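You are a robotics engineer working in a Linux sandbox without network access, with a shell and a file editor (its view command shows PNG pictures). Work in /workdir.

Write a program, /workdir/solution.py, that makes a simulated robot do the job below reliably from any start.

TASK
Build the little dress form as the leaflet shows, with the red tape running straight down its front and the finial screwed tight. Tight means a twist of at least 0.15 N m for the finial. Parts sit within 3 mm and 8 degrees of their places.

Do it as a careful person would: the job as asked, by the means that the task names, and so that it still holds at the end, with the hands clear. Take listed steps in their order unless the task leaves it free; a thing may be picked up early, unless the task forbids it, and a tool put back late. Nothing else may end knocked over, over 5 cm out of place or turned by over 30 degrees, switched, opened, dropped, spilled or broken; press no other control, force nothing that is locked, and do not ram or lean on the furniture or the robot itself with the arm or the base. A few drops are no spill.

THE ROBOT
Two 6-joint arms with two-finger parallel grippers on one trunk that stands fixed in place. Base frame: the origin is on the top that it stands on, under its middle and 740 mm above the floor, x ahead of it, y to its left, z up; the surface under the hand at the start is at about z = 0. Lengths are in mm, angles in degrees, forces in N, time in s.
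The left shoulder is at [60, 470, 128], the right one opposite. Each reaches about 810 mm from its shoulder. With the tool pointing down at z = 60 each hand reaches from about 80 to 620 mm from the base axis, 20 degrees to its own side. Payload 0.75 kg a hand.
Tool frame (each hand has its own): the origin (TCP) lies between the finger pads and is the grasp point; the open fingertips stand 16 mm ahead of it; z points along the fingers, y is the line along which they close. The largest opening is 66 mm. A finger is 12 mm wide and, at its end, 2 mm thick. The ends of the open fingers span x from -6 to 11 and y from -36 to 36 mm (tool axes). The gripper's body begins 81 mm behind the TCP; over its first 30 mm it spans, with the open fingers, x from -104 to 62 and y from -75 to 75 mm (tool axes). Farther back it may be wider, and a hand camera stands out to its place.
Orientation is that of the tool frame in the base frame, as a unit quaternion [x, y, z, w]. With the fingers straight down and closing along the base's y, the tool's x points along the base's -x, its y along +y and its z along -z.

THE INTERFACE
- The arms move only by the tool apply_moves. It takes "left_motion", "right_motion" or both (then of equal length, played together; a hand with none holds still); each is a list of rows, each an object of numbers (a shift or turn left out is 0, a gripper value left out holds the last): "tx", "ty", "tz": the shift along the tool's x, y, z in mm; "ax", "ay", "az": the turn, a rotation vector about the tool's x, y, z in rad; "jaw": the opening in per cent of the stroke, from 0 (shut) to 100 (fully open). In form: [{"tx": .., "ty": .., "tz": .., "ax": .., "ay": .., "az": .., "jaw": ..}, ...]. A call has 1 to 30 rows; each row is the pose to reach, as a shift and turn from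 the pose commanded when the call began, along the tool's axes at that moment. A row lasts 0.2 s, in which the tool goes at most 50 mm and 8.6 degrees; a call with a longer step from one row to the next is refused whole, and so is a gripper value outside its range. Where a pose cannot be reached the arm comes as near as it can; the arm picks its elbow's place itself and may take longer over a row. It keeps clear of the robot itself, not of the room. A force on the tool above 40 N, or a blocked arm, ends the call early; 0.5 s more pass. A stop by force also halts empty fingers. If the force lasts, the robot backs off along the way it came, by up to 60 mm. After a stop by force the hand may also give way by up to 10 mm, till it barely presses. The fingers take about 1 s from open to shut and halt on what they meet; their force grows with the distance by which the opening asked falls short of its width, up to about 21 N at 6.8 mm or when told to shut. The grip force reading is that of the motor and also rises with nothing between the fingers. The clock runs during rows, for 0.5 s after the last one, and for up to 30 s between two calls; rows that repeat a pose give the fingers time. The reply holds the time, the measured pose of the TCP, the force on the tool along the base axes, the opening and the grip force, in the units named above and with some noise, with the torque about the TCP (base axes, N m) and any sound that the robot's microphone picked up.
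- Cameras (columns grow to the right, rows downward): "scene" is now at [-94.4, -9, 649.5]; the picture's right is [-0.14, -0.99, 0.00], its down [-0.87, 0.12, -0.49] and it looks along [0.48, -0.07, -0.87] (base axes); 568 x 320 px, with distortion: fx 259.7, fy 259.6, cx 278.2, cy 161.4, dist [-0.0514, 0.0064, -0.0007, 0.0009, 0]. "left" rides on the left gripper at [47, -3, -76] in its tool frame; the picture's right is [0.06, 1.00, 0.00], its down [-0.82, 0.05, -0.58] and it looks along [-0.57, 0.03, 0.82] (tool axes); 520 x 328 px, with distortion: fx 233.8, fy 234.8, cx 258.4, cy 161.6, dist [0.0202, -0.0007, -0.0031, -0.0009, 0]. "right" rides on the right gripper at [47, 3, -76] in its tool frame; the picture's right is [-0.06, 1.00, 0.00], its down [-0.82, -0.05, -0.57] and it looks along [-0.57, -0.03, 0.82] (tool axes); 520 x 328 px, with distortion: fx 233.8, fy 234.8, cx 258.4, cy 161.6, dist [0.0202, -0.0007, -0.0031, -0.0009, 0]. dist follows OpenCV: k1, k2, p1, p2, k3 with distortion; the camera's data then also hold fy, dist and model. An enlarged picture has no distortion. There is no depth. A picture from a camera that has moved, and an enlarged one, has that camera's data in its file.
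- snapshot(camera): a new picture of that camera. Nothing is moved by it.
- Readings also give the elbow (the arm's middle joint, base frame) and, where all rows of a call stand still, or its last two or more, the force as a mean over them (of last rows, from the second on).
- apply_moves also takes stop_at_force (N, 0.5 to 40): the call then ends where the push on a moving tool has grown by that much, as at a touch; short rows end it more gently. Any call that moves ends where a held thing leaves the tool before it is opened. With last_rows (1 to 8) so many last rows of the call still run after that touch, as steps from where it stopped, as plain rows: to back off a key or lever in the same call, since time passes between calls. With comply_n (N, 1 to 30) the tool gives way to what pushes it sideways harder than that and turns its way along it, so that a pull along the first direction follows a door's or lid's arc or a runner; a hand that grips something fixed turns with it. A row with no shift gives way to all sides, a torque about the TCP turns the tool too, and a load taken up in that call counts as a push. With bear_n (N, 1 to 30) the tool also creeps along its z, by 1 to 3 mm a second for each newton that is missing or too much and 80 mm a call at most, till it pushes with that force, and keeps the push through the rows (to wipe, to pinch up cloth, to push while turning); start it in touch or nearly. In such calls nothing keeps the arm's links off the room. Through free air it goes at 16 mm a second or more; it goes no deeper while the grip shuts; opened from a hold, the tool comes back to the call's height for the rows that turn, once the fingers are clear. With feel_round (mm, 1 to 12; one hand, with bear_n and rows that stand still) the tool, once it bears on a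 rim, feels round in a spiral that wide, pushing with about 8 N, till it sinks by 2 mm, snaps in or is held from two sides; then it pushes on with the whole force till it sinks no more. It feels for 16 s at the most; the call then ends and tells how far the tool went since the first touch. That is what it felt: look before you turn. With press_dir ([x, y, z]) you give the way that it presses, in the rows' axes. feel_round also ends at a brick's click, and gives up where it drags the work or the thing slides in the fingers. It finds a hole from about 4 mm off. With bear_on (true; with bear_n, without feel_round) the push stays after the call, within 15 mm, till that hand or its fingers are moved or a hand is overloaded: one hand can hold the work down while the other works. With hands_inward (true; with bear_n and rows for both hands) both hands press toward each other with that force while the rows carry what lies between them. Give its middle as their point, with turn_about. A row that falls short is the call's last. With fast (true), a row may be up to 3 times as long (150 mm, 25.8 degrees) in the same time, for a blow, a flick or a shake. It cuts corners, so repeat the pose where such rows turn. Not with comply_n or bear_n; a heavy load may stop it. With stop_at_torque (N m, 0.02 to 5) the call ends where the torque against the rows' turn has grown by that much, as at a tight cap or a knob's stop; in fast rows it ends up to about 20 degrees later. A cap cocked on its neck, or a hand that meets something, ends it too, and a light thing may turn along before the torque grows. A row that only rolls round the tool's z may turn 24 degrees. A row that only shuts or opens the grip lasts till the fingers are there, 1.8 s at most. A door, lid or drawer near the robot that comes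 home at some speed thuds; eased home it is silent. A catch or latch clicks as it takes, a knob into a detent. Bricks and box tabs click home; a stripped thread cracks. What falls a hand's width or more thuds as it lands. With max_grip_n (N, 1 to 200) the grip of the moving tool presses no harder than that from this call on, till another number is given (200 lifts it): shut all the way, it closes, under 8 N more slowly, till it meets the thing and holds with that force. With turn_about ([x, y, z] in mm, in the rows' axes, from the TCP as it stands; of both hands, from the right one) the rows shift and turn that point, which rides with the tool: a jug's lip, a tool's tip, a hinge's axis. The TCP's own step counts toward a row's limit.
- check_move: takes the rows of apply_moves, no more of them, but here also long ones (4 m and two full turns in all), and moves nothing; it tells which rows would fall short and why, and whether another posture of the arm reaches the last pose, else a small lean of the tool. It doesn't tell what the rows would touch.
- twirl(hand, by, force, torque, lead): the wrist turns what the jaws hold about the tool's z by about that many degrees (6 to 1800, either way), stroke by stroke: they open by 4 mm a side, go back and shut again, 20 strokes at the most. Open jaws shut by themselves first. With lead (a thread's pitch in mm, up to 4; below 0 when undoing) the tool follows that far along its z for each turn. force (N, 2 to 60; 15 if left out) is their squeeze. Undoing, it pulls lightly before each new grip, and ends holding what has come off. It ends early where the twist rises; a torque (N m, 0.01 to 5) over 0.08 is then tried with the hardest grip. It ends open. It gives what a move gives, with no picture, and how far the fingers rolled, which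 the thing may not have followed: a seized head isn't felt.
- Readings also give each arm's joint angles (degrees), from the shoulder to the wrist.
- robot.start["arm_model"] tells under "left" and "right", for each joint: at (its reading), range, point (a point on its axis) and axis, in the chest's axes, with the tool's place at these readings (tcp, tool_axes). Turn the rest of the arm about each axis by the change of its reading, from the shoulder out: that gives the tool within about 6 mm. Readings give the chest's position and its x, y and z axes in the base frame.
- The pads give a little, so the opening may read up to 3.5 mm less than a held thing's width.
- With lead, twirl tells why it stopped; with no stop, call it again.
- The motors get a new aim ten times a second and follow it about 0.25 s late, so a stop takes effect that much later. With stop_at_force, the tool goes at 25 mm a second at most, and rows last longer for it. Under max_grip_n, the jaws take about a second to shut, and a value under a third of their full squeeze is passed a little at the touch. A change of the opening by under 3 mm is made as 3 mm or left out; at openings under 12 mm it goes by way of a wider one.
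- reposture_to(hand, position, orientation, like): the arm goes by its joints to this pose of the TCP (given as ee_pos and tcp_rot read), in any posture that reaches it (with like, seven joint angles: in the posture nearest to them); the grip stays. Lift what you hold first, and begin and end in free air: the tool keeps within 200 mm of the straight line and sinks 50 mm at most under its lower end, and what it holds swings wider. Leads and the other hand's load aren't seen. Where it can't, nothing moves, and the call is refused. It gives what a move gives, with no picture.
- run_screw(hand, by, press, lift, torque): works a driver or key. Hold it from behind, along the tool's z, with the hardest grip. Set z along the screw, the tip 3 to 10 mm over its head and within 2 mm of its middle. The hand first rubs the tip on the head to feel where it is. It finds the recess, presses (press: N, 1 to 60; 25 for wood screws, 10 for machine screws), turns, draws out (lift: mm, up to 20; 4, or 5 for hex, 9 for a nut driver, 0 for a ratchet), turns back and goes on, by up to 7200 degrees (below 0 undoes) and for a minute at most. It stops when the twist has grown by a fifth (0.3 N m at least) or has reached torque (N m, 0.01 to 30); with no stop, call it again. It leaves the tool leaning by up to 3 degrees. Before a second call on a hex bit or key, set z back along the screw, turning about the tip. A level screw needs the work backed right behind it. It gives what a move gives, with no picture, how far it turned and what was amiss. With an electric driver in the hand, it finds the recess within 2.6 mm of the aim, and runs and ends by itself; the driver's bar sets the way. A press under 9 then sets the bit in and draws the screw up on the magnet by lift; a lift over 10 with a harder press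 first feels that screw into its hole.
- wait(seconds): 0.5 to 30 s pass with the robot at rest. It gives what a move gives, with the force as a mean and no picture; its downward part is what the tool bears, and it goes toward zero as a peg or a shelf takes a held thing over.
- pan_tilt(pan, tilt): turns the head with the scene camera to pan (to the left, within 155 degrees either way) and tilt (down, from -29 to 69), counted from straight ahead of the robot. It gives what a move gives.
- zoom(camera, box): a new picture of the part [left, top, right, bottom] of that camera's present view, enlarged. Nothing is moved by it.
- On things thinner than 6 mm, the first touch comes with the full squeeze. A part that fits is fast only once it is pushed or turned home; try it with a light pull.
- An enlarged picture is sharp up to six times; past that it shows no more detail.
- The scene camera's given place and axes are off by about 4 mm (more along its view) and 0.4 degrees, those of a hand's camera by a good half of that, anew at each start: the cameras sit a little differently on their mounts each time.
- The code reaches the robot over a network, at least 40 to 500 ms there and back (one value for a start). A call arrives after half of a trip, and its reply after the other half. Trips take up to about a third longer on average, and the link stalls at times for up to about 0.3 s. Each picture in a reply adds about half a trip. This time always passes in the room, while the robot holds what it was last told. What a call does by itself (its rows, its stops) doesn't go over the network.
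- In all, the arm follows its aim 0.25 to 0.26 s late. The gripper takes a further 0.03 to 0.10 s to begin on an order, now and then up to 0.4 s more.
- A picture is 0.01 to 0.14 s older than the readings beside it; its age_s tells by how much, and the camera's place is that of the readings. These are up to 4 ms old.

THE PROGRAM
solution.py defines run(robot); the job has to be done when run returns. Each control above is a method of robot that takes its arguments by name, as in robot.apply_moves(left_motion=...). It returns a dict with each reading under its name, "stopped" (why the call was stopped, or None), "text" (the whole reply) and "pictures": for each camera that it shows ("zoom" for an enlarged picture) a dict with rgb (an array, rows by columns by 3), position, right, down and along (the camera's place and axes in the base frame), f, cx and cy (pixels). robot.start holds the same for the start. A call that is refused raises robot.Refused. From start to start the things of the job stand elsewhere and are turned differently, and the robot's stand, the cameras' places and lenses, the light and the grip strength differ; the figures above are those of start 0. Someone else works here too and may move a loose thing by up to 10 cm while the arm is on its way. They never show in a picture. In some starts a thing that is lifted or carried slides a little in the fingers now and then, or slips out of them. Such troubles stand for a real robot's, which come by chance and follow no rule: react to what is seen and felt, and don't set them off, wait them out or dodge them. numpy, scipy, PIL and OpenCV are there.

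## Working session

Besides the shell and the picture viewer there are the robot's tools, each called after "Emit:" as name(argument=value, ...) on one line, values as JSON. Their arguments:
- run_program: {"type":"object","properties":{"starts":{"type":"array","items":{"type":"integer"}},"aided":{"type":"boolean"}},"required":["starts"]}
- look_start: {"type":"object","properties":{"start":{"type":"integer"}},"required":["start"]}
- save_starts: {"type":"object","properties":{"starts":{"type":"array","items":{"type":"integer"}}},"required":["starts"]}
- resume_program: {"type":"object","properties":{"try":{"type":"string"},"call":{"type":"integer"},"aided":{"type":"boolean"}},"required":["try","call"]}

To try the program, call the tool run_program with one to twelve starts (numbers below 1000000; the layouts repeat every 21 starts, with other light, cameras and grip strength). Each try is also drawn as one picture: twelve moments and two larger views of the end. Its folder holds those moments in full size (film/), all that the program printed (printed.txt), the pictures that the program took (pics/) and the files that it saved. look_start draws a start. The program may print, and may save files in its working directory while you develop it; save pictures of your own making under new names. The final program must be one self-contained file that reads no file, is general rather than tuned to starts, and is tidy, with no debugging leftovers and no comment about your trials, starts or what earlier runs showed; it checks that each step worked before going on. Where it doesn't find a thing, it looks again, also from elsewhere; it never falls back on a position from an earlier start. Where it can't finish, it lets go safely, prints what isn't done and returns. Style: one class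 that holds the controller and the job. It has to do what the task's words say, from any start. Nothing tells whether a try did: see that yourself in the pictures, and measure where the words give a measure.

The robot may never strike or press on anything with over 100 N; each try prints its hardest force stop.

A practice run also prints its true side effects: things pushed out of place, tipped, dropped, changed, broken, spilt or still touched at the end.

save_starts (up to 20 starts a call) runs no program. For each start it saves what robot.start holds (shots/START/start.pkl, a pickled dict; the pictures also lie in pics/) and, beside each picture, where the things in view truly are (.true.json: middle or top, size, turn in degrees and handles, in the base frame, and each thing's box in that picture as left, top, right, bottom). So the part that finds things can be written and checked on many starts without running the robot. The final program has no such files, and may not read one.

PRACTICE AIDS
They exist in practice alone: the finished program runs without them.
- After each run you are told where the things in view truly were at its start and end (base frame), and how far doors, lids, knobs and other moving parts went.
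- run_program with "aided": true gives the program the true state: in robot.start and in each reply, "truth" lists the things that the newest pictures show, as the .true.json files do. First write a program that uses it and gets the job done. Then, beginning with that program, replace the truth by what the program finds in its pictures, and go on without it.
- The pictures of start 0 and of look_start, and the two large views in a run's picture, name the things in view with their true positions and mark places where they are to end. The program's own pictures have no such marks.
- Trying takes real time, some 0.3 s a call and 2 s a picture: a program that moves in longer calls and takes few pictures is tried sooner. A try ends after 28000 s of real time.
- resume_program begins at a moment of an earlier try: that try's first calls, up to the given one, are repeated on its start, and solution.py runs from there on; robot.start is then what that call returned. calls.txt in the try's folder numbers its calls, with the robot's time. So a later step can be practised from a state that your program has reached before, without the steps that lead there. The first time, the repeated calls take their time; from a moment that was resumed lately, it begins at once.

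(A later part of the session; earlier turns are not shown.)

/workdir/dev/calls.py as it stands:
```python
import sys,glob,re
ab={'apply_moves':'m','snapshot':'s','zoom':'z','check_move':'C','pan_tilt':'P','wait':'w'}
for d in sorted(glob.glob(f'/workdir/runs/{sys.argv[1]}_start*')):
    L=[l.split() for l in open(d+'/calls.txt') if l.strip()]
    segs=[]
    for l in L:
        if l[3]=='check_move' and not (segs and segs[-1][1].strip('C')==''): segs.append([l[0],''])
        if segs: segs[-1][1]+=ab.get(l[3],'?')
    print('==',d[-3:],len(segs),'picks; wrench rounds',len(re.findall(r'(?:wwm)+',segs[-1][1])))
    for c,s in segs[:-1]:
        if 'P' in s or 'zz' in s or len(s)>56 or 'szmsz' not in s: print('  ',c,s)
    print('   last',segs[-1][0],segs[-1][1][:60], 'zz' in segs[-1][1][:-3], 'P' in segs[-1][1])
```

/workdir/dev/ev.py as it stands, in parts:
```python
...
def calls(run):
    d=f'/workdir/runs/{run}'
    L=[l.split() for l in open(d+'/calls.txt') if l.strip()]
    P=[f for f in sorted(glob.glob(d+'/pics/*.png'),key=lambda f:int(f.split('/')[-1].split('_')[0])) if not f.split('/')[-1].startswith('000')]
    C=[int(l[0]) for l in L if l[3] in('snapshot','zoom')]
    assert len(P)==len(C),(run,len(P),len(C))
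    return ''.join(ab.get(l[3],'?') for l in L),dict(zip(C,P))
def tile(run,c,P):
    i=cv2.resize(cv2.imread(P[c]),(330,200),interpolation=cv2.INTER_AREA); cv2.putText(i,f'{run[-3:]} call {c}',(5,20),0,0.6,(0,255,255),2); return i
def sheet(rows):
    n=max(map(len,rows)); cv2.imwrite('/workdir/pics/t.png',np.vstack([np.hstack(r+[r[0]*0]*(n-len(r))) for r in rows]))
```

View /workdir/runs/071_start643/film.png

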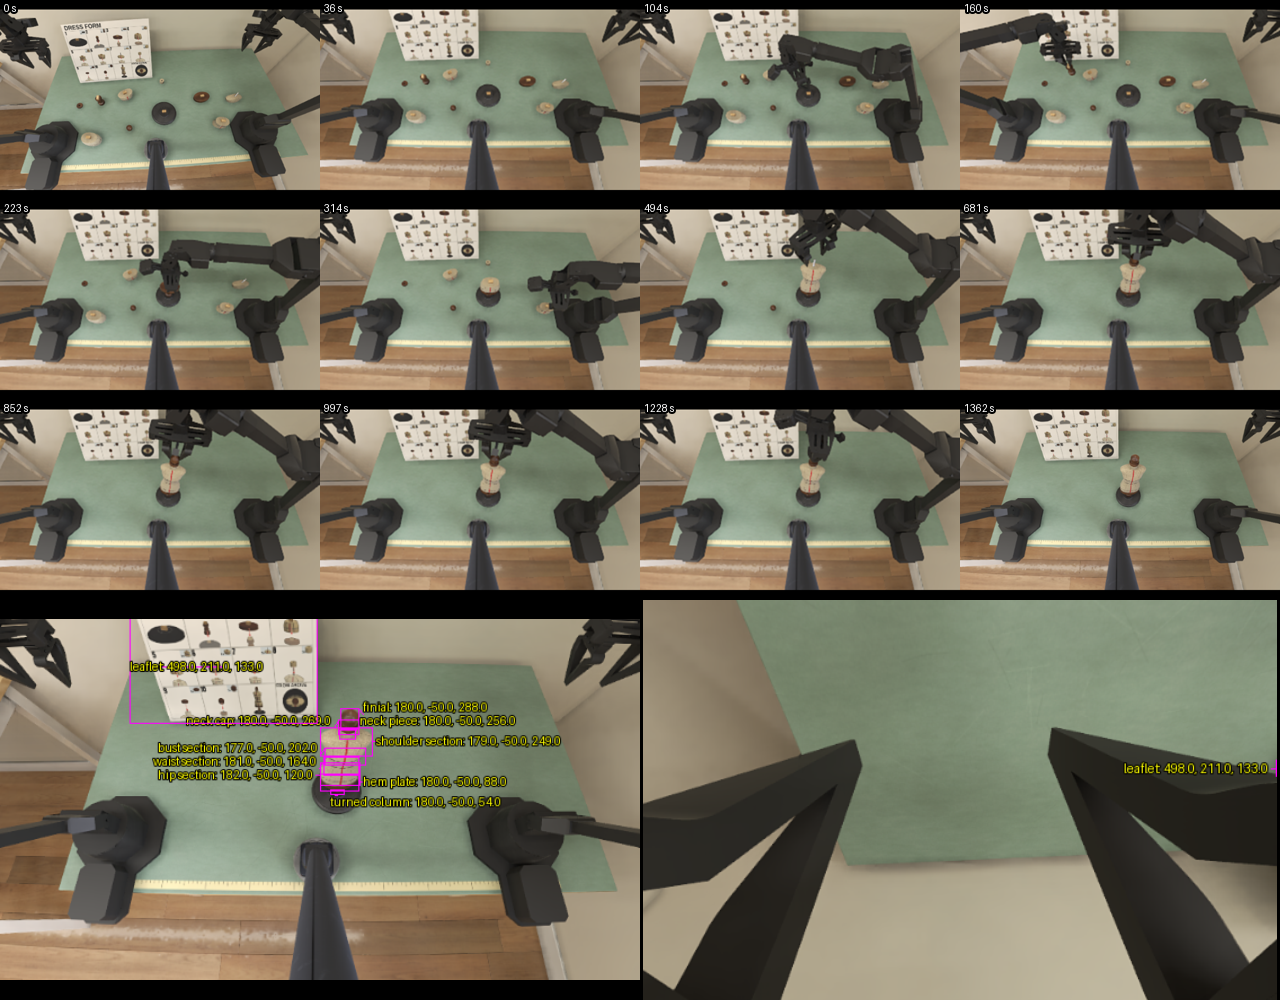

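Emit:
run_program(starts=[630,631,632,633,634,635,636,637,638,639])

```text
start 630: the program ran to its end; ended at 1020 s after 624 calls; force stops 0; side effects: none; picture: runs/072_start630/film.png
truly, at the start (base frame, mm): turned column middle [98.0, 118.0, 32.0], turned 6.0 degrees; hem plate middle [25.0, -260.0, 14.0], turned 99.0 degrees; hip section middle [240.0, 124.0, 30.0], turned 7.0 degrees; waist section middle [247.0, -175.0, 26.0], turned 16.0 degrees; bust section middle [216.0, 306.0, 25.0], turned -85.0 degrees; shoulder section middle [116.0, -304.0, 33.0], turned -76.0 degrees; neck piece middle [21.0, -84.0, 9.0], turned -30.0 degrees; neck cap middle [41.0, 171.0, 5.0], turned 60.0 degrees; finial middle [103.0, 314.0, 15.0], turned 65.0 degrees; leaflet middle [483.0, 284.0, 133.0], turned -93.0 degrees
truly, at the end (base frame, mm): turned column middle [180.0, 0.0, 54.0], turned 92.0 degrees; hem plate middle [180.0, 0.0, 88.0], turned 95.0 degrees; hip section middle [182.0, 0.0, 120.0], turned -87.0 degrees; waist section middle [180.0, 0.0, 164.0], turned -89.0 degrees; bust section middle [177.0, 0.0, 202.0], turned -90.0 degrees; shoulder section middle [179.0, -1.0, 249.0], turned -90.0 degrees; neck piece middle [180.0, -1.0, 256.0], turned -29.0 degrees; neck cap middle [179.0, -1.0, 269.0], turned 180.0 degrees; finial middle [180.0, -1.0, 288.0], turned -66.0 degrees; leaflet middle [483.0, 284.0, 133.0], turned -93.0 degrees
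The dress form is built, its finial tightened with 0.19 N m.

start 631: the program ran to its end; ended at 1108 s after 657 calls; force stops 0; side effects: none; picture: runs/072_start631/film.png
truly, at the start (base frame, mm): turned column middle [182.0, 210.0, 32.0], turned -21.0 degrees; hem plate middle [35.0, -219.0, 14.0], turned 106.0 degrees; hip section middle [225.0, 82.0, 30.0], turned -119.0 degrees; waist section middle [237.0, -184.0, 26.0], turned 31.0 degrees; bust section middle [325.0, 22.0, 25.0], turned -62.0 degrees; shoulder section middle [348.0, -120.0, 33.0], turned -96.0 degrees; neck piece middle [94.0, 116.0, 9.0], turned -83.0 degrees; neck cap middle [-13.0, 198.0, 5.0], turned 22.0 degrees; finial middle [149.0, 371.0, 15.0], turned 159.0 degrees; leaflet middle [498.0, 239.0, 133.0], turned -93.0 degrees
truly, at the end (base frame, mm): turned column middle [180.0, -50.0, 54.0], turned -88.0 degrees; hem plate middle [180.0, -50.0, 88.0], turned 94.0 degrees; hip section middle [182.0, -50.0, 120.0], turned -89.0 degrees; waist section middle [181.0, -51.0, 164.0], turned -91.0 degrees; bust section middle [177.0, -51.0, 202.0], turned -91.0 degrees; shoulder section middle [179.0, -50.0, 249.0], turned -89.0 degrees; neck piece middle [181.0, -51.0, 256.0], turned -88.0 degrees; neck cap middle [181.0, -50.0, 269.0], turned -13.0 degrees; finial middle [180.0, -50.0, 288.0], turned 7.0 degrees; leaflet middle [498.0, 239.0, 133.0], turned -93.0 degrees
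The dress form is built, its finial tightened with 0.24 N m.

start 632: the program ran to its end; ended at 1333 s after 783 calls; force stops 0; side effects: none; picture: runs/072_start632/film.png
truly, at the start (base frame, mm): turned column middle [131.0, 84.0, 32.0], turned -172.0 degrees; hem plate middle [193.0, -191.0, 14.0], turned 122.0 degrees; hip section middle [168.0, 299.0, 30.0], turned 58.0 degrees; waist section middle [362.0, -61.0, 26.0], turned 127.0 degrees; bust section middle [10.0, 237.0, 25.0], turned 158.0 degrees; shoulder section middle [16.0, -328.0, 33.0], turned 36.0 degrees; neck piece middle [349.0, -156.0, 9.0], turned 115.0 degrees; neck cap middle [213.0, 61.0, 5.0], turned 27.0 degrees; finial middle [283.0, 254.0, 15.0], turned 39.0 degrees; leaflet middle [473.0, 241.0, 133.0], turned -91.0 degrees
truly, at the end (base frame, mm): turned column middle [180.0, -50.0, 54.0], turned -88.0 degrees; hem plate middle [180.0, -50.0, 88.0], turned -86.0 degrees; hip section middle [182.0, -50.0, 120.0], turned -89.0 degrees; waist section middle [181.0, -49.0, 164.0], turned -91.0 degrees; bust section middle [177.0, -49.0, 202.0], turned -92.0 degrees; shoulder section middle [179.0, -49.0, 249.0], turned -90.0 degrees; neck piece middle [180.0, -49.0, 256.0], turned 99.0 degrees; neck cap middle [180.0, -50.0, 269.0], turned -3.0 degrees; finial middle [180.0, -49.0, 288.0], turned -57.0 degrees; leaflet middle [473.0, 241.0, 133.0], turned -91.0 degrees
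The dress form is built, its finial tightened with 0.23 N m.

start 633: the program ran to its end; ended at 1064 s after 646 calls; force stops 0; side effects: none; picture: runs/072_start633/film.png
truly, at the start (base frame, mm): turned column middle [247.0, 211.0, 32.0], turned -164.0 degrees; hem plate middle [3.0, -173.0, 14.0], turned 78.0 degrees; hip section middle [345.0, -90.0, 30.0], turned 148.0 degrees; waist section middle [138.0, -238.0, 26.0], turned 137.0 degrees; bust section middle [124.0, 134.0, 25.0], turned -21.0 degrees; shoulder section middle [351.0, -385.0, 33.0], turned 94.0 degrees; neck piece middle [74.0, -327.0, 9.0], turned -179.0 degrees; neck cap middle [341.0, 68.0, 5.0], turned 111.0 degrees; finial middle [61.0, 289.0, 15.0], turned -166.0 degrees; leaflet middle [498.0, 201.0, 133.0], turned -85.0 degrees; iron foot middle [180.0, -50.0, 17.0], turned -90.0 degrees
truly, at the end (base frame, mm): turned column middle [180.0, -50.0, 54.0], turned -89.0 degrees; hem plate middle [180.0, -51.0, 88.0], turned -87.0 degrees; hip section middle [181.0, -51.0, 120.0], turned -90.0 degrees; waist section middle [180.0, -51.0, 164.0], turned -92.0 degrees; bust section middle [177.0, -50.0, 202.0], turned -92.0 degrees; shoulder section middle [179.0, -50.0, 249.0], turned -91.0 degrees; neck piece middle [179.0, -49.0, 256.0], turned -20.0 degrees; neck cap middle [179.0, -50.0, 269.0], turned 133.0 degrees; finial middle [179.0, -50.0, 288.0], turned 111.0 degrees; leaflet middle [498.0, 201.0, 133.0], turned -85.0 degrees
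The dress form is built, its finial tightened with 0.24 N m.

start 634: the program ran to its end; ended at 1338 s after 624 calls; force stops 0; side effects: none; picture: runs/072_start634/film.png
truly, at the start (base frame, mm): turned column middle [259.0, 301.0, 32.0], turned -77.0 degrees; hem plate middle [167.0, -104.0, 14.0], turned 122.0 degrees; hip section middle [90.0, 301.0, 30.0], turned 106.0 degrees; waist section middle [113.0, -255.0, 26.0], turned -54.0 degrees; bust section middle [262.0, 385.0, 25.0], turned 61.0 degrees; shoulder section middle [366.0, -175.0, 33.0], turned 71.0 degrees; neck piece middle [69.0, -150.0, 9.0], turned -117.0 degrees; neck cap middle [171.0, 189.0, 5.0], turned -90.0 degrees; finial middle [14.0, 315.0, 15.0], turned -52.0 degrees; iron foot middle [180.0, 50.0, 17.0], turned -90.0 degrees; leaflet middle [468.0, 217.0, 133.0], turned -102.0 degrees
truly, at the end (base frame, mm): turned column middle [180.0, 50.0, 54.0], turned 92.0 degrees; hem plate middle [180.0, 50.0, 88.0], turned 95.0 degrees; hip section middle [182.0, 50.0, 120.0], turned -87.0 degrees; waist section middle [180.0, 50.0, 164.0], turned -89.0 degrees; bust section middle [177.0, 50.0, 202.0], turned -90.0 degrees; shoulder section middle [179.0, 50.0, 249.0], turned -90.0 degrees; neck piece middle [179.0, 50.0, 256.0], turned -118.0 degrees; neck cap middle [179.0, 50.0, 269.0], turned 119.0 degrees; finial middle [180.0, 50.0, 288.0], turned -178.0 degrees; leaflet middle [468.0, 217.0, 133.0], turned -102.0 degrees
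The dress form is built, its finial tightened with 0.22 N m.

start 635: the program ran to its end; ended at 1196 s after 740 calls; force stops 0; side effects: none; picture: runs/072_start635/film.png
truly, at the start (base frame, mm): turned column middle [321.0, 204.0, 32.0], turned 141.0 degrees; hem plate middle [19.0, -140.0, 14.0], turned 166.0 degrees; hip section middle [196.0, 198.0, 30.0], turned -171.0 degrees; waist section middle [252.0, -397.0, 26.0], turned -32.0 degrees; bust section middle [330.0, 53.0, 25.0], turned 30.0 degrees; shoulder section middle [190.0, -286.0, 33.0], turned 61.0 degrees; neck piece middle [25.0, -338.0, 9.0], turned -142.0 degrees; neck cap middle [116.0, 222.0, 5.0], turned 92.0 degrees; finial middle [100.0, 119.0, 15.0], turned -141.0 degrees; leaflet middle [505.0, 184.0, 133.0], turned -87.0 degrees; iron foot middle [180.0, -50.0, 17.0], turned -90.0 degrees
truly, at the end (base frame, mm): turned column middle [180.0, -50.0, 54.0], turned 90.0 degrees; hem plate middle [180.0, -50.0, 88.0], turned -90.0 degrees; hip section middle [182.0, -50.0, 120.0], turned -93.0 degrees; waist section middle [180.0, -50.0, 164.0], turned -95.0 degrees; bust section middle [177.0, -50.0, 202.0], turned -93.0 degrees; shoulder section middle [179.0, -50.0, 249.0], turned -91.0 degrees; neck piece middle [180.0, -50.0, 256.0], turned 66.0 degrees; neck cap middle [180.0, -50.0, 269.0], turned 90.0 degrees; finial middle [180.0, -50.0, 288.0], turned -89.0 degrees; leaflet middle [505.0, 184.0, 133.0], turned -87.0 degrees
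The dress form is built, its finial tightened with 0.22 N m.

start 636: the program ran to its end; ended at 1274 s after 651 calls; force stops 0; side effects: none; picture: runs/072_start636/film.png
truly, at the start (base frame, mm): turned column middle [216.0, 154.0, 32.0], turned -31.0 degrees; hem plate middle [155.0, -291.0, 14.0], turned 20.0 degrees; hip section middle [16.0, 128.0, 30.0], turned -165.0 degrees; waist section middle [197.0, -104.0, 26.0], turned 168.0 degrees; bust section middle [164.0, 247.0, 25.0], turned -137.0 degrees; shoulder section middle [28.0, -135.0, 33.0], turned 139.0 degrees; neck piece middle [32.0, -281.0, 9.0], turned -79.0 degrees; neck cap middle [244.0, 473.0, 5.0], turned 110.0 degrees; finial middle [53.0, 248.0, 15.0], turned -106.0 degrees; iron foot middle [180.0, 50.0, 17.0], turned -90.0 degrees; leaflet middle [435.0, 204.0, 133.0], turned -90.0 degrees
truly, at the end (base frame, mm): turned column middle [180.0, 50.0, 54.0], turned 91.0 degrees; hem plate middle [180.0, 50.0, 88.0], turned 93.0 degrees; hip section middle [181.0, 50.0, 120.0], turned -89.0 degrees; waist section middle [180.0, 50.0, 164.0], turned -92.0 degrees; bust section middle [177.0, 50.0, 202.0], turned -91.0 degrees; shoulder section middle [179.0, 50.0, 249.0], turned -89.0 degrees; neck piece middle [179.0, 50.0, 256.0], turned 11.0 degrees; neck cap middle [179.0, 50.0, 269.0], turned 80.0 degrees; finial middle [179.0, 50.0, 288.0], turned 36.0 degrees; leaflet middle [435.0, 204.0, 133.0], turned -90.0 degrees
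The dress form is built, its finial tightened with 0.25 N m.

start 637: the program ran to its end; ended at 994 s after 617 calls; force stops 0; side effects: none; picture: runs/072_start637/film.png
truly, at the start (base frame, mm): turned column middle [291.0, -98.0, 32.0], turned 112.0 degrees; hem plate middle [137.0, -200.0, 14.0], turned 177.0 degrees; hip section middle [125.0, 151.0, 30.0], turned 172.0 degrees; waist section middle [266.0, -292.0, 26.0], turned -162.0 degrees; bust section middle [266.0, 176.0, 25.0], turned 100.0 degrees; shoulder section middle [12.0, -123.0, 33.0], turned -33.0 degrees; neck piece middle [171.0, -303.0, 9.0], turned -100.0 degrees; neck cap middle [240.0, 305.0, 5.0], turned -38.0 degrees; finial middle [258.0, 366.0, 15.0], turned 113.0 degrees; leaflet middle [471.0, 200.0, 133.0], turned -94.0 degrees; iron foot middle [180.0, -50.0, 17.0], turned -90.0 degrees
truly, at the end (base frame, mm): turned column middle [180.0, -50.0, 54.0], turned -89.0 degrees; hem plate middle [179.0, -51.0, 88.0], turned 91.0 degrees; hip section middle [181.0, -51.0, 120.0], turned -91.0 degrees; waist section middle [180.0, -51.0, 164.0], turned -93.0 degrees; bust section middle [177.0, -51.0, 202.0], turned -91.0 degrees; shoulder section middle [179.0, -51.0, 249.0], turned -89.0 degrees; neck piece middle [179.0, -51.0, 256.0], turned -113.0 degrees; neck cap middle [179.0, -51.0, 269.0], turned 159.0 degrees; finial middle [179.0, -51.0, 288.0], turned 31.0 degrees; leaflet middle [471.0, 200.0, 133.0], turned -94.0 degrees
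The dress form is built, its finial tightened with 0.22 N m.

start 638: the program ran to its end; ended at 1207 s after 668 calls; force stops 0; side effects: none; picture: runs/072_start638/film.png
truly, at the start (base frame, mm): turned column middle [156.0, 282.0, 32.0], turned 134.0 degrees; hem plate middle [39.0, -305.0, 14.0], turned -56.0 degrees; hip section middle [333.0, 61.0, 30.0], turned 169.0 degrees; waist section middle [142.0, -201.0, 26.0], turned 124.0 degrees; bust section middle [273.0, 188.0, 25.0], turned -99.0 degrees; shoulder section middle [342.0, -396.0, 33.0], turned 112.0 degrees; neck piece middle [307.0, -145.0, 9.0], turned -41.0 degrees; neck cap middle [3.0, 249.0, 5.0], turned 60.0 degrees; finial middle [175.0, 119.0, 15.0], turned -148.0 degrees; iron foot middle [180.0, -50.0, 17.0], turned -90.0 degrees; leaflet middle [509.0, 116.0, 133.0], turned -88.0 degrees
truly, at the end (base frame, mm): turned column middle [180.0, -50.0, 54.0], turned 92.0 degrees; hem plate middle [180.0, -50.0, 88.0], turned 94.0 degrees; hip section middle [182.0, -50.0, 120.0], turned -88.0 degrees; waist section middle [180.0, -50.0, 164.0], turned -91.0 degrees; bust section middle [177.0, -50.0, 202.0], turned -93.0 degrees; shoulder section middle [179.0, -50.0, 249.0], turned -90.0 degrees; neck piece middle [180.0, -50.0, 256.0], turned 93.0 degrees; neck cap middle [180.0, -50.0, 269.0], turned -75.0 degrees; finial middle [180.0, -50.0, 288.0], turned -94.0 degrees
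The dress form is built, its finial tightened with 0.24 N m.

start 639: the program ran to its end; ended at 1029 s after 638 calls; force stops 0; side effects: none; picture: runs/072_start639/film.png
truly, at the start (base frame, mm): turned column middle [153.0, 180.0, 32.0], turned -2.0 degrees; hem plate middle [276.0, -291.0, 14.0], turned 13.0 degrees; hip section middle [289.0, 181.0, 30.0], turned -124.0 degrees; waist section middle [304.0, -158.0, 26.0], turned 139.0 degrees; bust section middle [213.0, 337.0, 25.0], turned 169.0 degrees; shoulder section middle [423.0, -201.0, 33.0], turned 179.0 degrees; neck piece middle [207.0, -75.0, 9.0], turned 125.0 degrees; neck cap middle [64.0, 130.0, 5.0], turned 91.0 degrees; finial middle [27.0, 252.0, 15.0], turned 150.0 degrees; leaflet middle [460.0, 217.0, 133.0], turned -88.0 degrees
truly, at the end (base frame, mm): turned column middle [180.0, 50.0, 54.0], turned 92.0 degrees; hem plate middle [180.0, 50.0, 88.0], turned 95.0 degrees; hip section middle [182.0, 50.0, 120.0], turned -87.0 degrees; waist section middle [180.0, 50.0, 164.0], turned -89.0 degrees; bust section middle [177.0, 51.0, 202.0], turned -90.0 degrees; shoulder section middle [179.0, 51.0, 249.0], turned -90.0 degrees; neck piece middle [179.0, 51.0, 256.0], turned 34.0 degrees; neck cap middle [179.0, 52.0, 269.0], turned 2.0 degrees; finial middle [180.0, 51.0, 288.0], turned -96.0 degrees; leaflet middle [460.0, 217.0, 133.0], turned -88.0 degrees
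The dress form is built, its finial tightened with 0.20 N m.
```

```bash
cd /workdir; python dev/calls.py 072 | cut -c1-170; cat dev/ev.py; ls runs/072_start630; cat runs/07[12]_*/printed.txt | sort | uniq -c
```

```text
== 630 9 picks; wrench rounds 1
   last 406 Cmmsmsmsmmmmmmmmsmmmszmszmmmmmmmmmmmmmmmmmzzmmmszmmmsmmmmmmm True False
== 631 11 picks; wrench rounds 1
   235 CmmsmsmmzzzzzzzPszzsz
   434 Cmsmsmsmmmmmmsmmsmmmmmmmmmmmsm
   last 464 Cmmsmsmsmmmmmmsmmmszmszmmmmmmmmmmmmmmmsmmszmmmsmmmmmmmmsmmmm False False
== 632 10 picks; wrench rounds 2
   142 CmmsmmzzzzzzzzzPszzszms
   387 Cmsmsmsmmmmmmsmmmszmszmmmmmmmmmmmszmmmmmmmmmmszmmmmmmmmmmmszmmmmmmmmmmmmmmsmmmmms
   last 468 Cmmsmsmsmmmmmmmsmmszmszmmmmmmmmmmmmmmmsmmmmszmmmsmmmmmmmmsmm False False
== 633 9 picks; wrench rounds 1
   286 Cmsmsmsmmmmmmmsmmmszmszmmmmmmmmmmszmszmmmmmmmmmmmmsmmmmms
   last 441 Cmsmsmsmmmmmmmsmmszmszmmmmmmmmmmmmmmsmmmmmszmmmsmmmmmmmmsmmm False False
== 634 9 picks; wrench rounds 1
   last 418 Cmmsmsmsmmmmmmmmsmmszmszmmmmmmmmmmmmmmmsmmszmmmsmmmmmmmsmmmm False False
== 635 9 picks; wrench rounds 3
   last 422 Cmmsmsmsmmmmmmsmmszmszmmmmmmmmmmmmmmmsmmszmmmsmmmmmmmsmmmmmm False False
== 636 10 picks; wrench rounds 1
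   55 CmsmmzzzzzzzzzPszzsz
   last 455 Cmmmsmsmsmmmmmmsmmmszmszmmmmmmmmmmmmmmmsmmszmmmsmmmmmmmsmmmm False False
== 637 10 picks; wrench rounds 1
   57 CmsmsmmzzzzzzzzzPszzsz
   last 424 Cmmsmsmsmmmmmmsmmszmszmmmmmmmmmmmmmmsmmmmmszmmmsmmmmmmmmmsmm False False
== 638 10 picks; wrench rounds 1
   192 CmsmmzzzzzzzzPszzszmms
   last 437 Cmmmsmsmsmmmmmmmsmmmszmszmmmmmmmmmmmmmmsmmszmmmsmmmmmmmsmmmm False False
== 639 9 picks; wrench rounds 1
   last 418 Cmmsmsmsmmmmmmsmmmszmszmmmmmmmmmmmmmmmsmmszmmmsmmmmmmmmsmmmm False False
import glob,cv2,numpy as np
ab={'apply_moves':'m','snapshot':'s','zoom':'z','check_move':'C','pan_tilt':'P','wait':'w'}
def calls(run):
    d=f'/workdir/runs/{run}'
    L=[l.split() for l in open(d+'/calls.txt') if l.strip()]
    P=[f for f in sorted(glob.glob(d+'/pics/*.png'),key=lambda f:int(f.split('/')[-1].split('_')[0])) if not f.split('/')[-1].startswith('000')]
    C=[int(l[0]) for l in L if l[3] in('snapshot','zoom')]
    assert len(P)==len(C),(run,len(P),len(C))
    return ''.join(ab.get(l[3],'?') for l in L),dict(zip(C,P))
def tile(run,c,P):
    i=cv2.resize(cv2.imread(P[c]),(330,200),interpolation=cv2.INTER_AREA); cv2.putText(i,f'{run[-3:]} call {c}',(5,20),0,0.6,(0,255,255),2); return i
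def sheet(rows):
    n=max(map(len,rows)); cv2.imwrite('/workdir/pics/t.png',np.vstack([np.hstack(r+[r[0]*0]*(n-len(r))) for r in rows]))
calls.txt
film
film.png
pics
printed.txt
solution.py
      2 The dress form is built, its finial tightened with 0.19 N m.
      2 The dress form is built, its finial tightened with 0.20 N m.
      2 The dress form is built, its finial tightened with 0.21 N m.
      5 The dress form is built, its finial tightened with 0.22 N m.
      5 The dress form is built, its finial tightened with 0.23 N m.
      4 The dress form is built, its finial tightened with 0.24 N m.
      1 The dress form is built, its finial tightened with 0.25 N m.
```

```bash
cd /workdir/dev; cat > q6.py <<'E'
from ev import *
import sys
def row(run,a,b,n=6):
    S,P=calls(run); cs=[c for c in P if a<=c<=b and S[c-1]=='s' and 'scene' not in P[c]]
    return [tile(run,c,P) for c in cs[:n]]
sheet([row('071_start644',230,252,3)+row('071_start650',222,240,3),
       row('071_start644',253,292),
       row('071_start649',99,140),
       row('072_start631',235,255,2)+row('072_start632',142,165,2)+row('072_start636',55,75,2),
       row('072_start637',57,78,3)+row('072_start638',192,214,3)])
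E
python q6.py
```

```text
(no output)
```

View /workdir/pics/t.png

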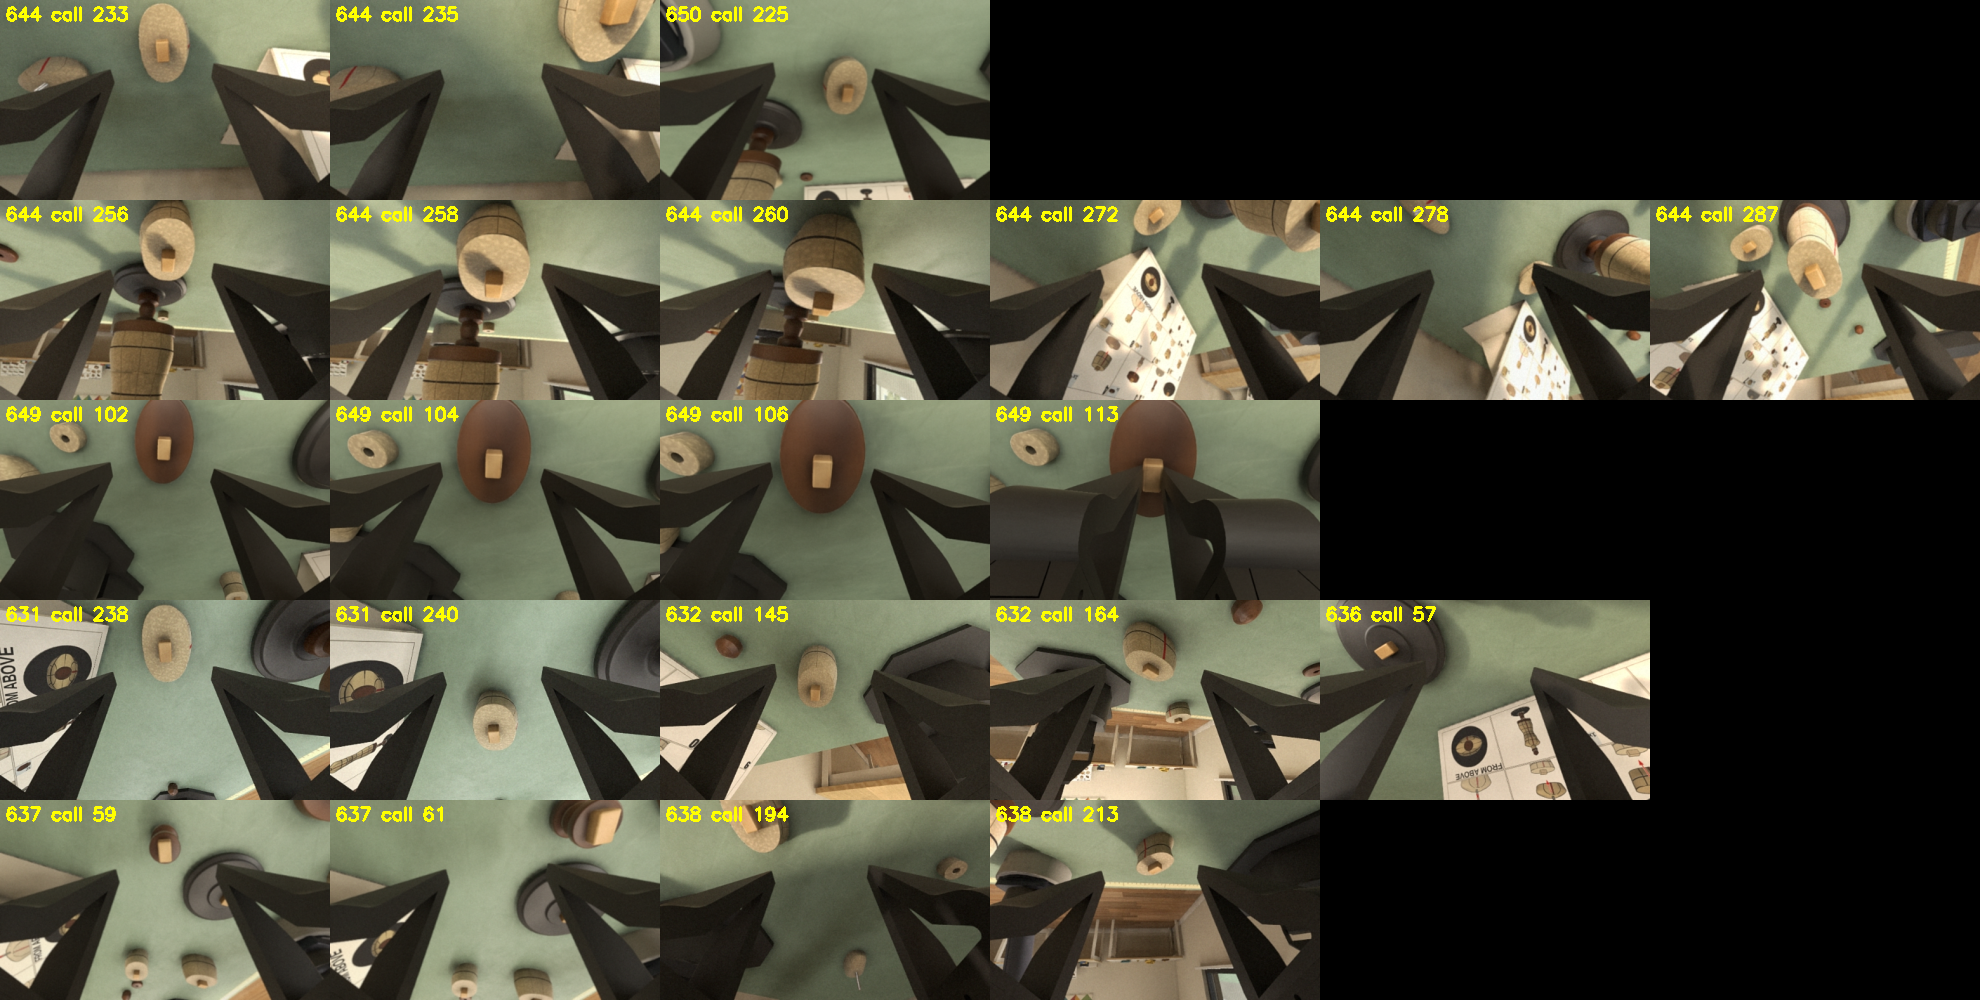

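```bash
cd /workdir/dev; cat > q7.py <<'E'
from ev import *
def row(run,cs):
    S,P=calls(run); return [tile(run,c,P) for c in cs if c in P]
def hands(run,a,b):
    S,P=calls(run); return [c for c in P if a<=c<=b and S[c-1]=='s']
for r,a,b in (('071_start649',99,150),('071_start648',227,300),('072_start630',406,470),('071_start644',253,330)):
    S,P=calls(r); print(r,[(c,S[c-1]) for c in P if a<=c<=b])
sheet([row('071_start649',[113,122,123,124,136,137,138,140,141,142])[:6],
       row('071_start648',hands('071_start648',255,300)+[284,285,286,289,290])[:6],
       row('072_start630',[425,426,428,429,447,448,449,452,453,454,458])[-6:],
       row('071_start644',hands('071_start644',290,330))[:6]])
E
python q7.py; sed -n '112,122p' ../runs/071_start649/calls.txt | cut -c1-200;  sed -n '259,265p' ../runs/071_start644/calls.txt | cut -c1-200; sed -n '440,450p' ../runs/072_start630/calls.txt | cut -c1-200
```

```text
071_start649 [(102, 's'), (104, 's'), (106, 's'), (113, 's'), (122, 'z'), (123, 'z'), (124, 'z'), (125, 'z'), (126, 'z'), (127, 'z'), (128, 'z'), (129, 'z'), (130, 'z'), (131, 'z'), (133, 's'), (134, 'z'), (135, 'z'), (136, 's'), (137, 'z'), (141, 's'), (143, 's'), (145, 's')]
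071_start648 [(230, 's'), (232, 's'), (234, 's'), (242, 's'), (246, 's'), (247, 'z'), (249, 's'), (250, 'z'), (259, 's'), (260, 'z'), (273, 's'), (279, 's'), (285, 'z'), (286, 'z'), (287, 'z'), (288, 'z'), (289, 'z'), (290, 'z'), (292, 's'), (296, 's'), (298, 's'), (300, 's')]
072_start630 [(409, 's'), (411, 's'), (413, 's'), (422, 's'), (426, 's'), (427, 'z'), (429, 's'), (430, 'z'), (448, 'z'), (449, 'z'), (453, 's'), (454, 'z'), (458, 's'), (468, 's')]
071_start644 [(256, 's'), (258, 's'), (260, 's'), (264, 'z'), (265, 'z'), (266, 'z'), (267, 'z'), (268, 'z'), (269, 'z'), (270, 'z'), (272, 's'), (273, 'z'), (274, 'z'), (275, 'z'), (276, 'z'), (278, 's'), (279, 'z'), (280, 'z'), (281, 'z'), (282, 'z'), (283, 'z'), (284, 'z'), (286, 'z'), (287, 's'), (288, 'z'), (291, 's'), (295, 's'), (297, 's'), (299, 's'), (308, 's'), (311, 's'), (312, 'z'), (314, 's'), (315, 'z'), (328, 's')]
112 196.6 s apply_moves
113 196.8 s snapshot
114 199.8 s apply_moves
115 200.7 s apply_moves
116 201.9 s apply_moves
117 203.2 s apply_moves
118 206.0 s apply_moves
119 207.7 s apply_moves
120 214.4 s apply_moves
121 215.4 s apply_moves
122 215.6 s zoom
259 402.3 s apply_moves
260 402.4 s snapshot
261 405.9 s apply_moves
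262 412.5 s apply_moves
263 413.8 s apply_moves
264 413.8 s zoom
265 414.0 s zoom
440 627.0 s apply_moves
441 628.4 s apply_moves
442 630.0 s apply_moves
443 630.8 s apply_moves
444 632.0 s apply_moves
445 633.7 s apply_moves
446 635.4 s apply_moves
447 641.4 s apply_moves
448 641.5 s zoom
449 641.7 s zoom
450 643.8 s apply_moves
```

View /workdir/pics/t.png

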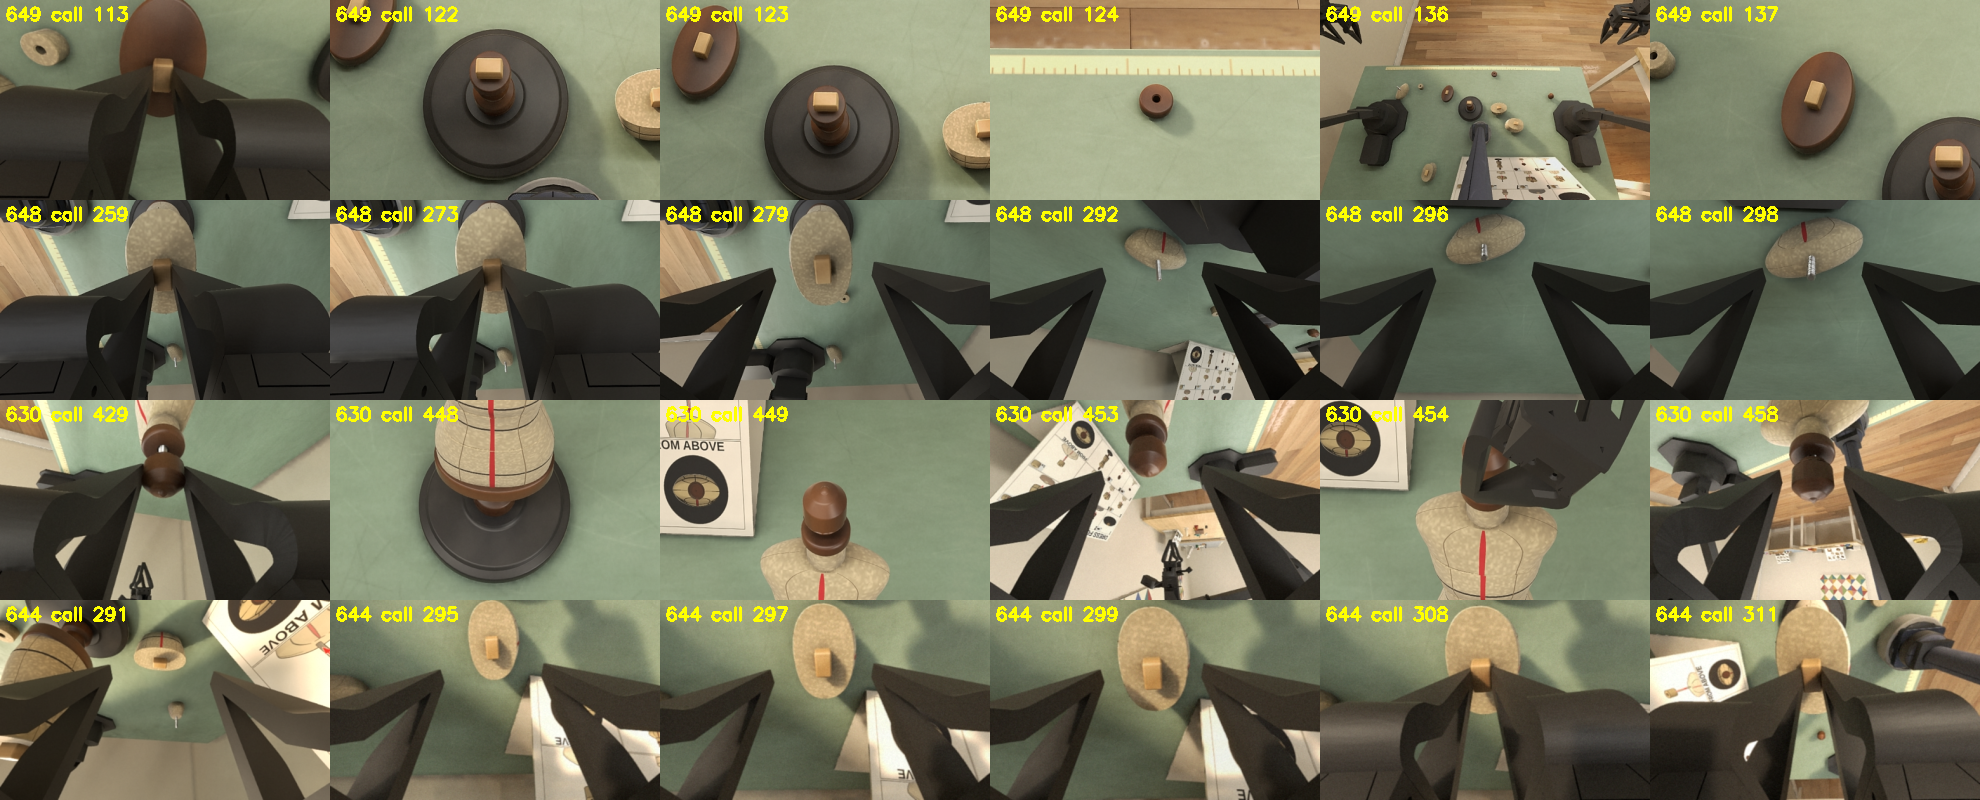

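```bash
cd /workdir; md5sum solution.py runs/071_start640/solution.py runs/072_start639/solution.py; wc -l solution.py; awk 'length>120' solution.py | wc -l; grep -n '^class \|^import \|^from \|^def run\|print(' solution.py; grep -n -i 'open(\|pickle\|truth\|imwrite\|debug\|trial\|todo' solution.py; sed -n 1,22p solution.py
```

```text
b1709484e6f1534b828636b720d6d288  solution.py
b1709484e6f1534b828636b720d6d288  runs/071_start640/solution.py
b1709484e6f1534b828636b720d6d288  runs/072_start639/solution.py
2109 solution.py
0
7:import re
8:from contextlib import suppress
9:from itertools import product
10:from types import SimpleNamespace as Record
12:import cv2
13:import numpy as np
14:from scipy.sparse.csgraph import dijkstra
851:class Setback(Exception):
855:class DressFormBuilder:
2093:                    print(f"The dress form is built, its finial tightened with {max(self.torques):.2f} N m.")
2105:        print(f"Gave up ({reason}). Not done: {'; '.join(self.faults()) or 'the last check'}.")
2108:def run(robot):
"""Builds the little dress form: foot, column, hem plate, body sections, neck, cap and finial.

Every part is found by fitting its outline to the pictures. One Kalman filter holds the places of
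the parts together with the errors of the arms and cameras, so that each look also calibrates the
robot. Lengths are in mm and angles in radians.
"""
import re
from contextlib import suppress
from itertools import product
from types import SimpleNamespace as Record

import cv2
import numpy as np
from scipy.sparse.csgraph import dijkstra

DEG = np.pi / 180
HANDS = ("left", "right")
inv = np.linalg.inv
norm = np.linalg.norm


# ------------------------------------------------------------------ poses
```

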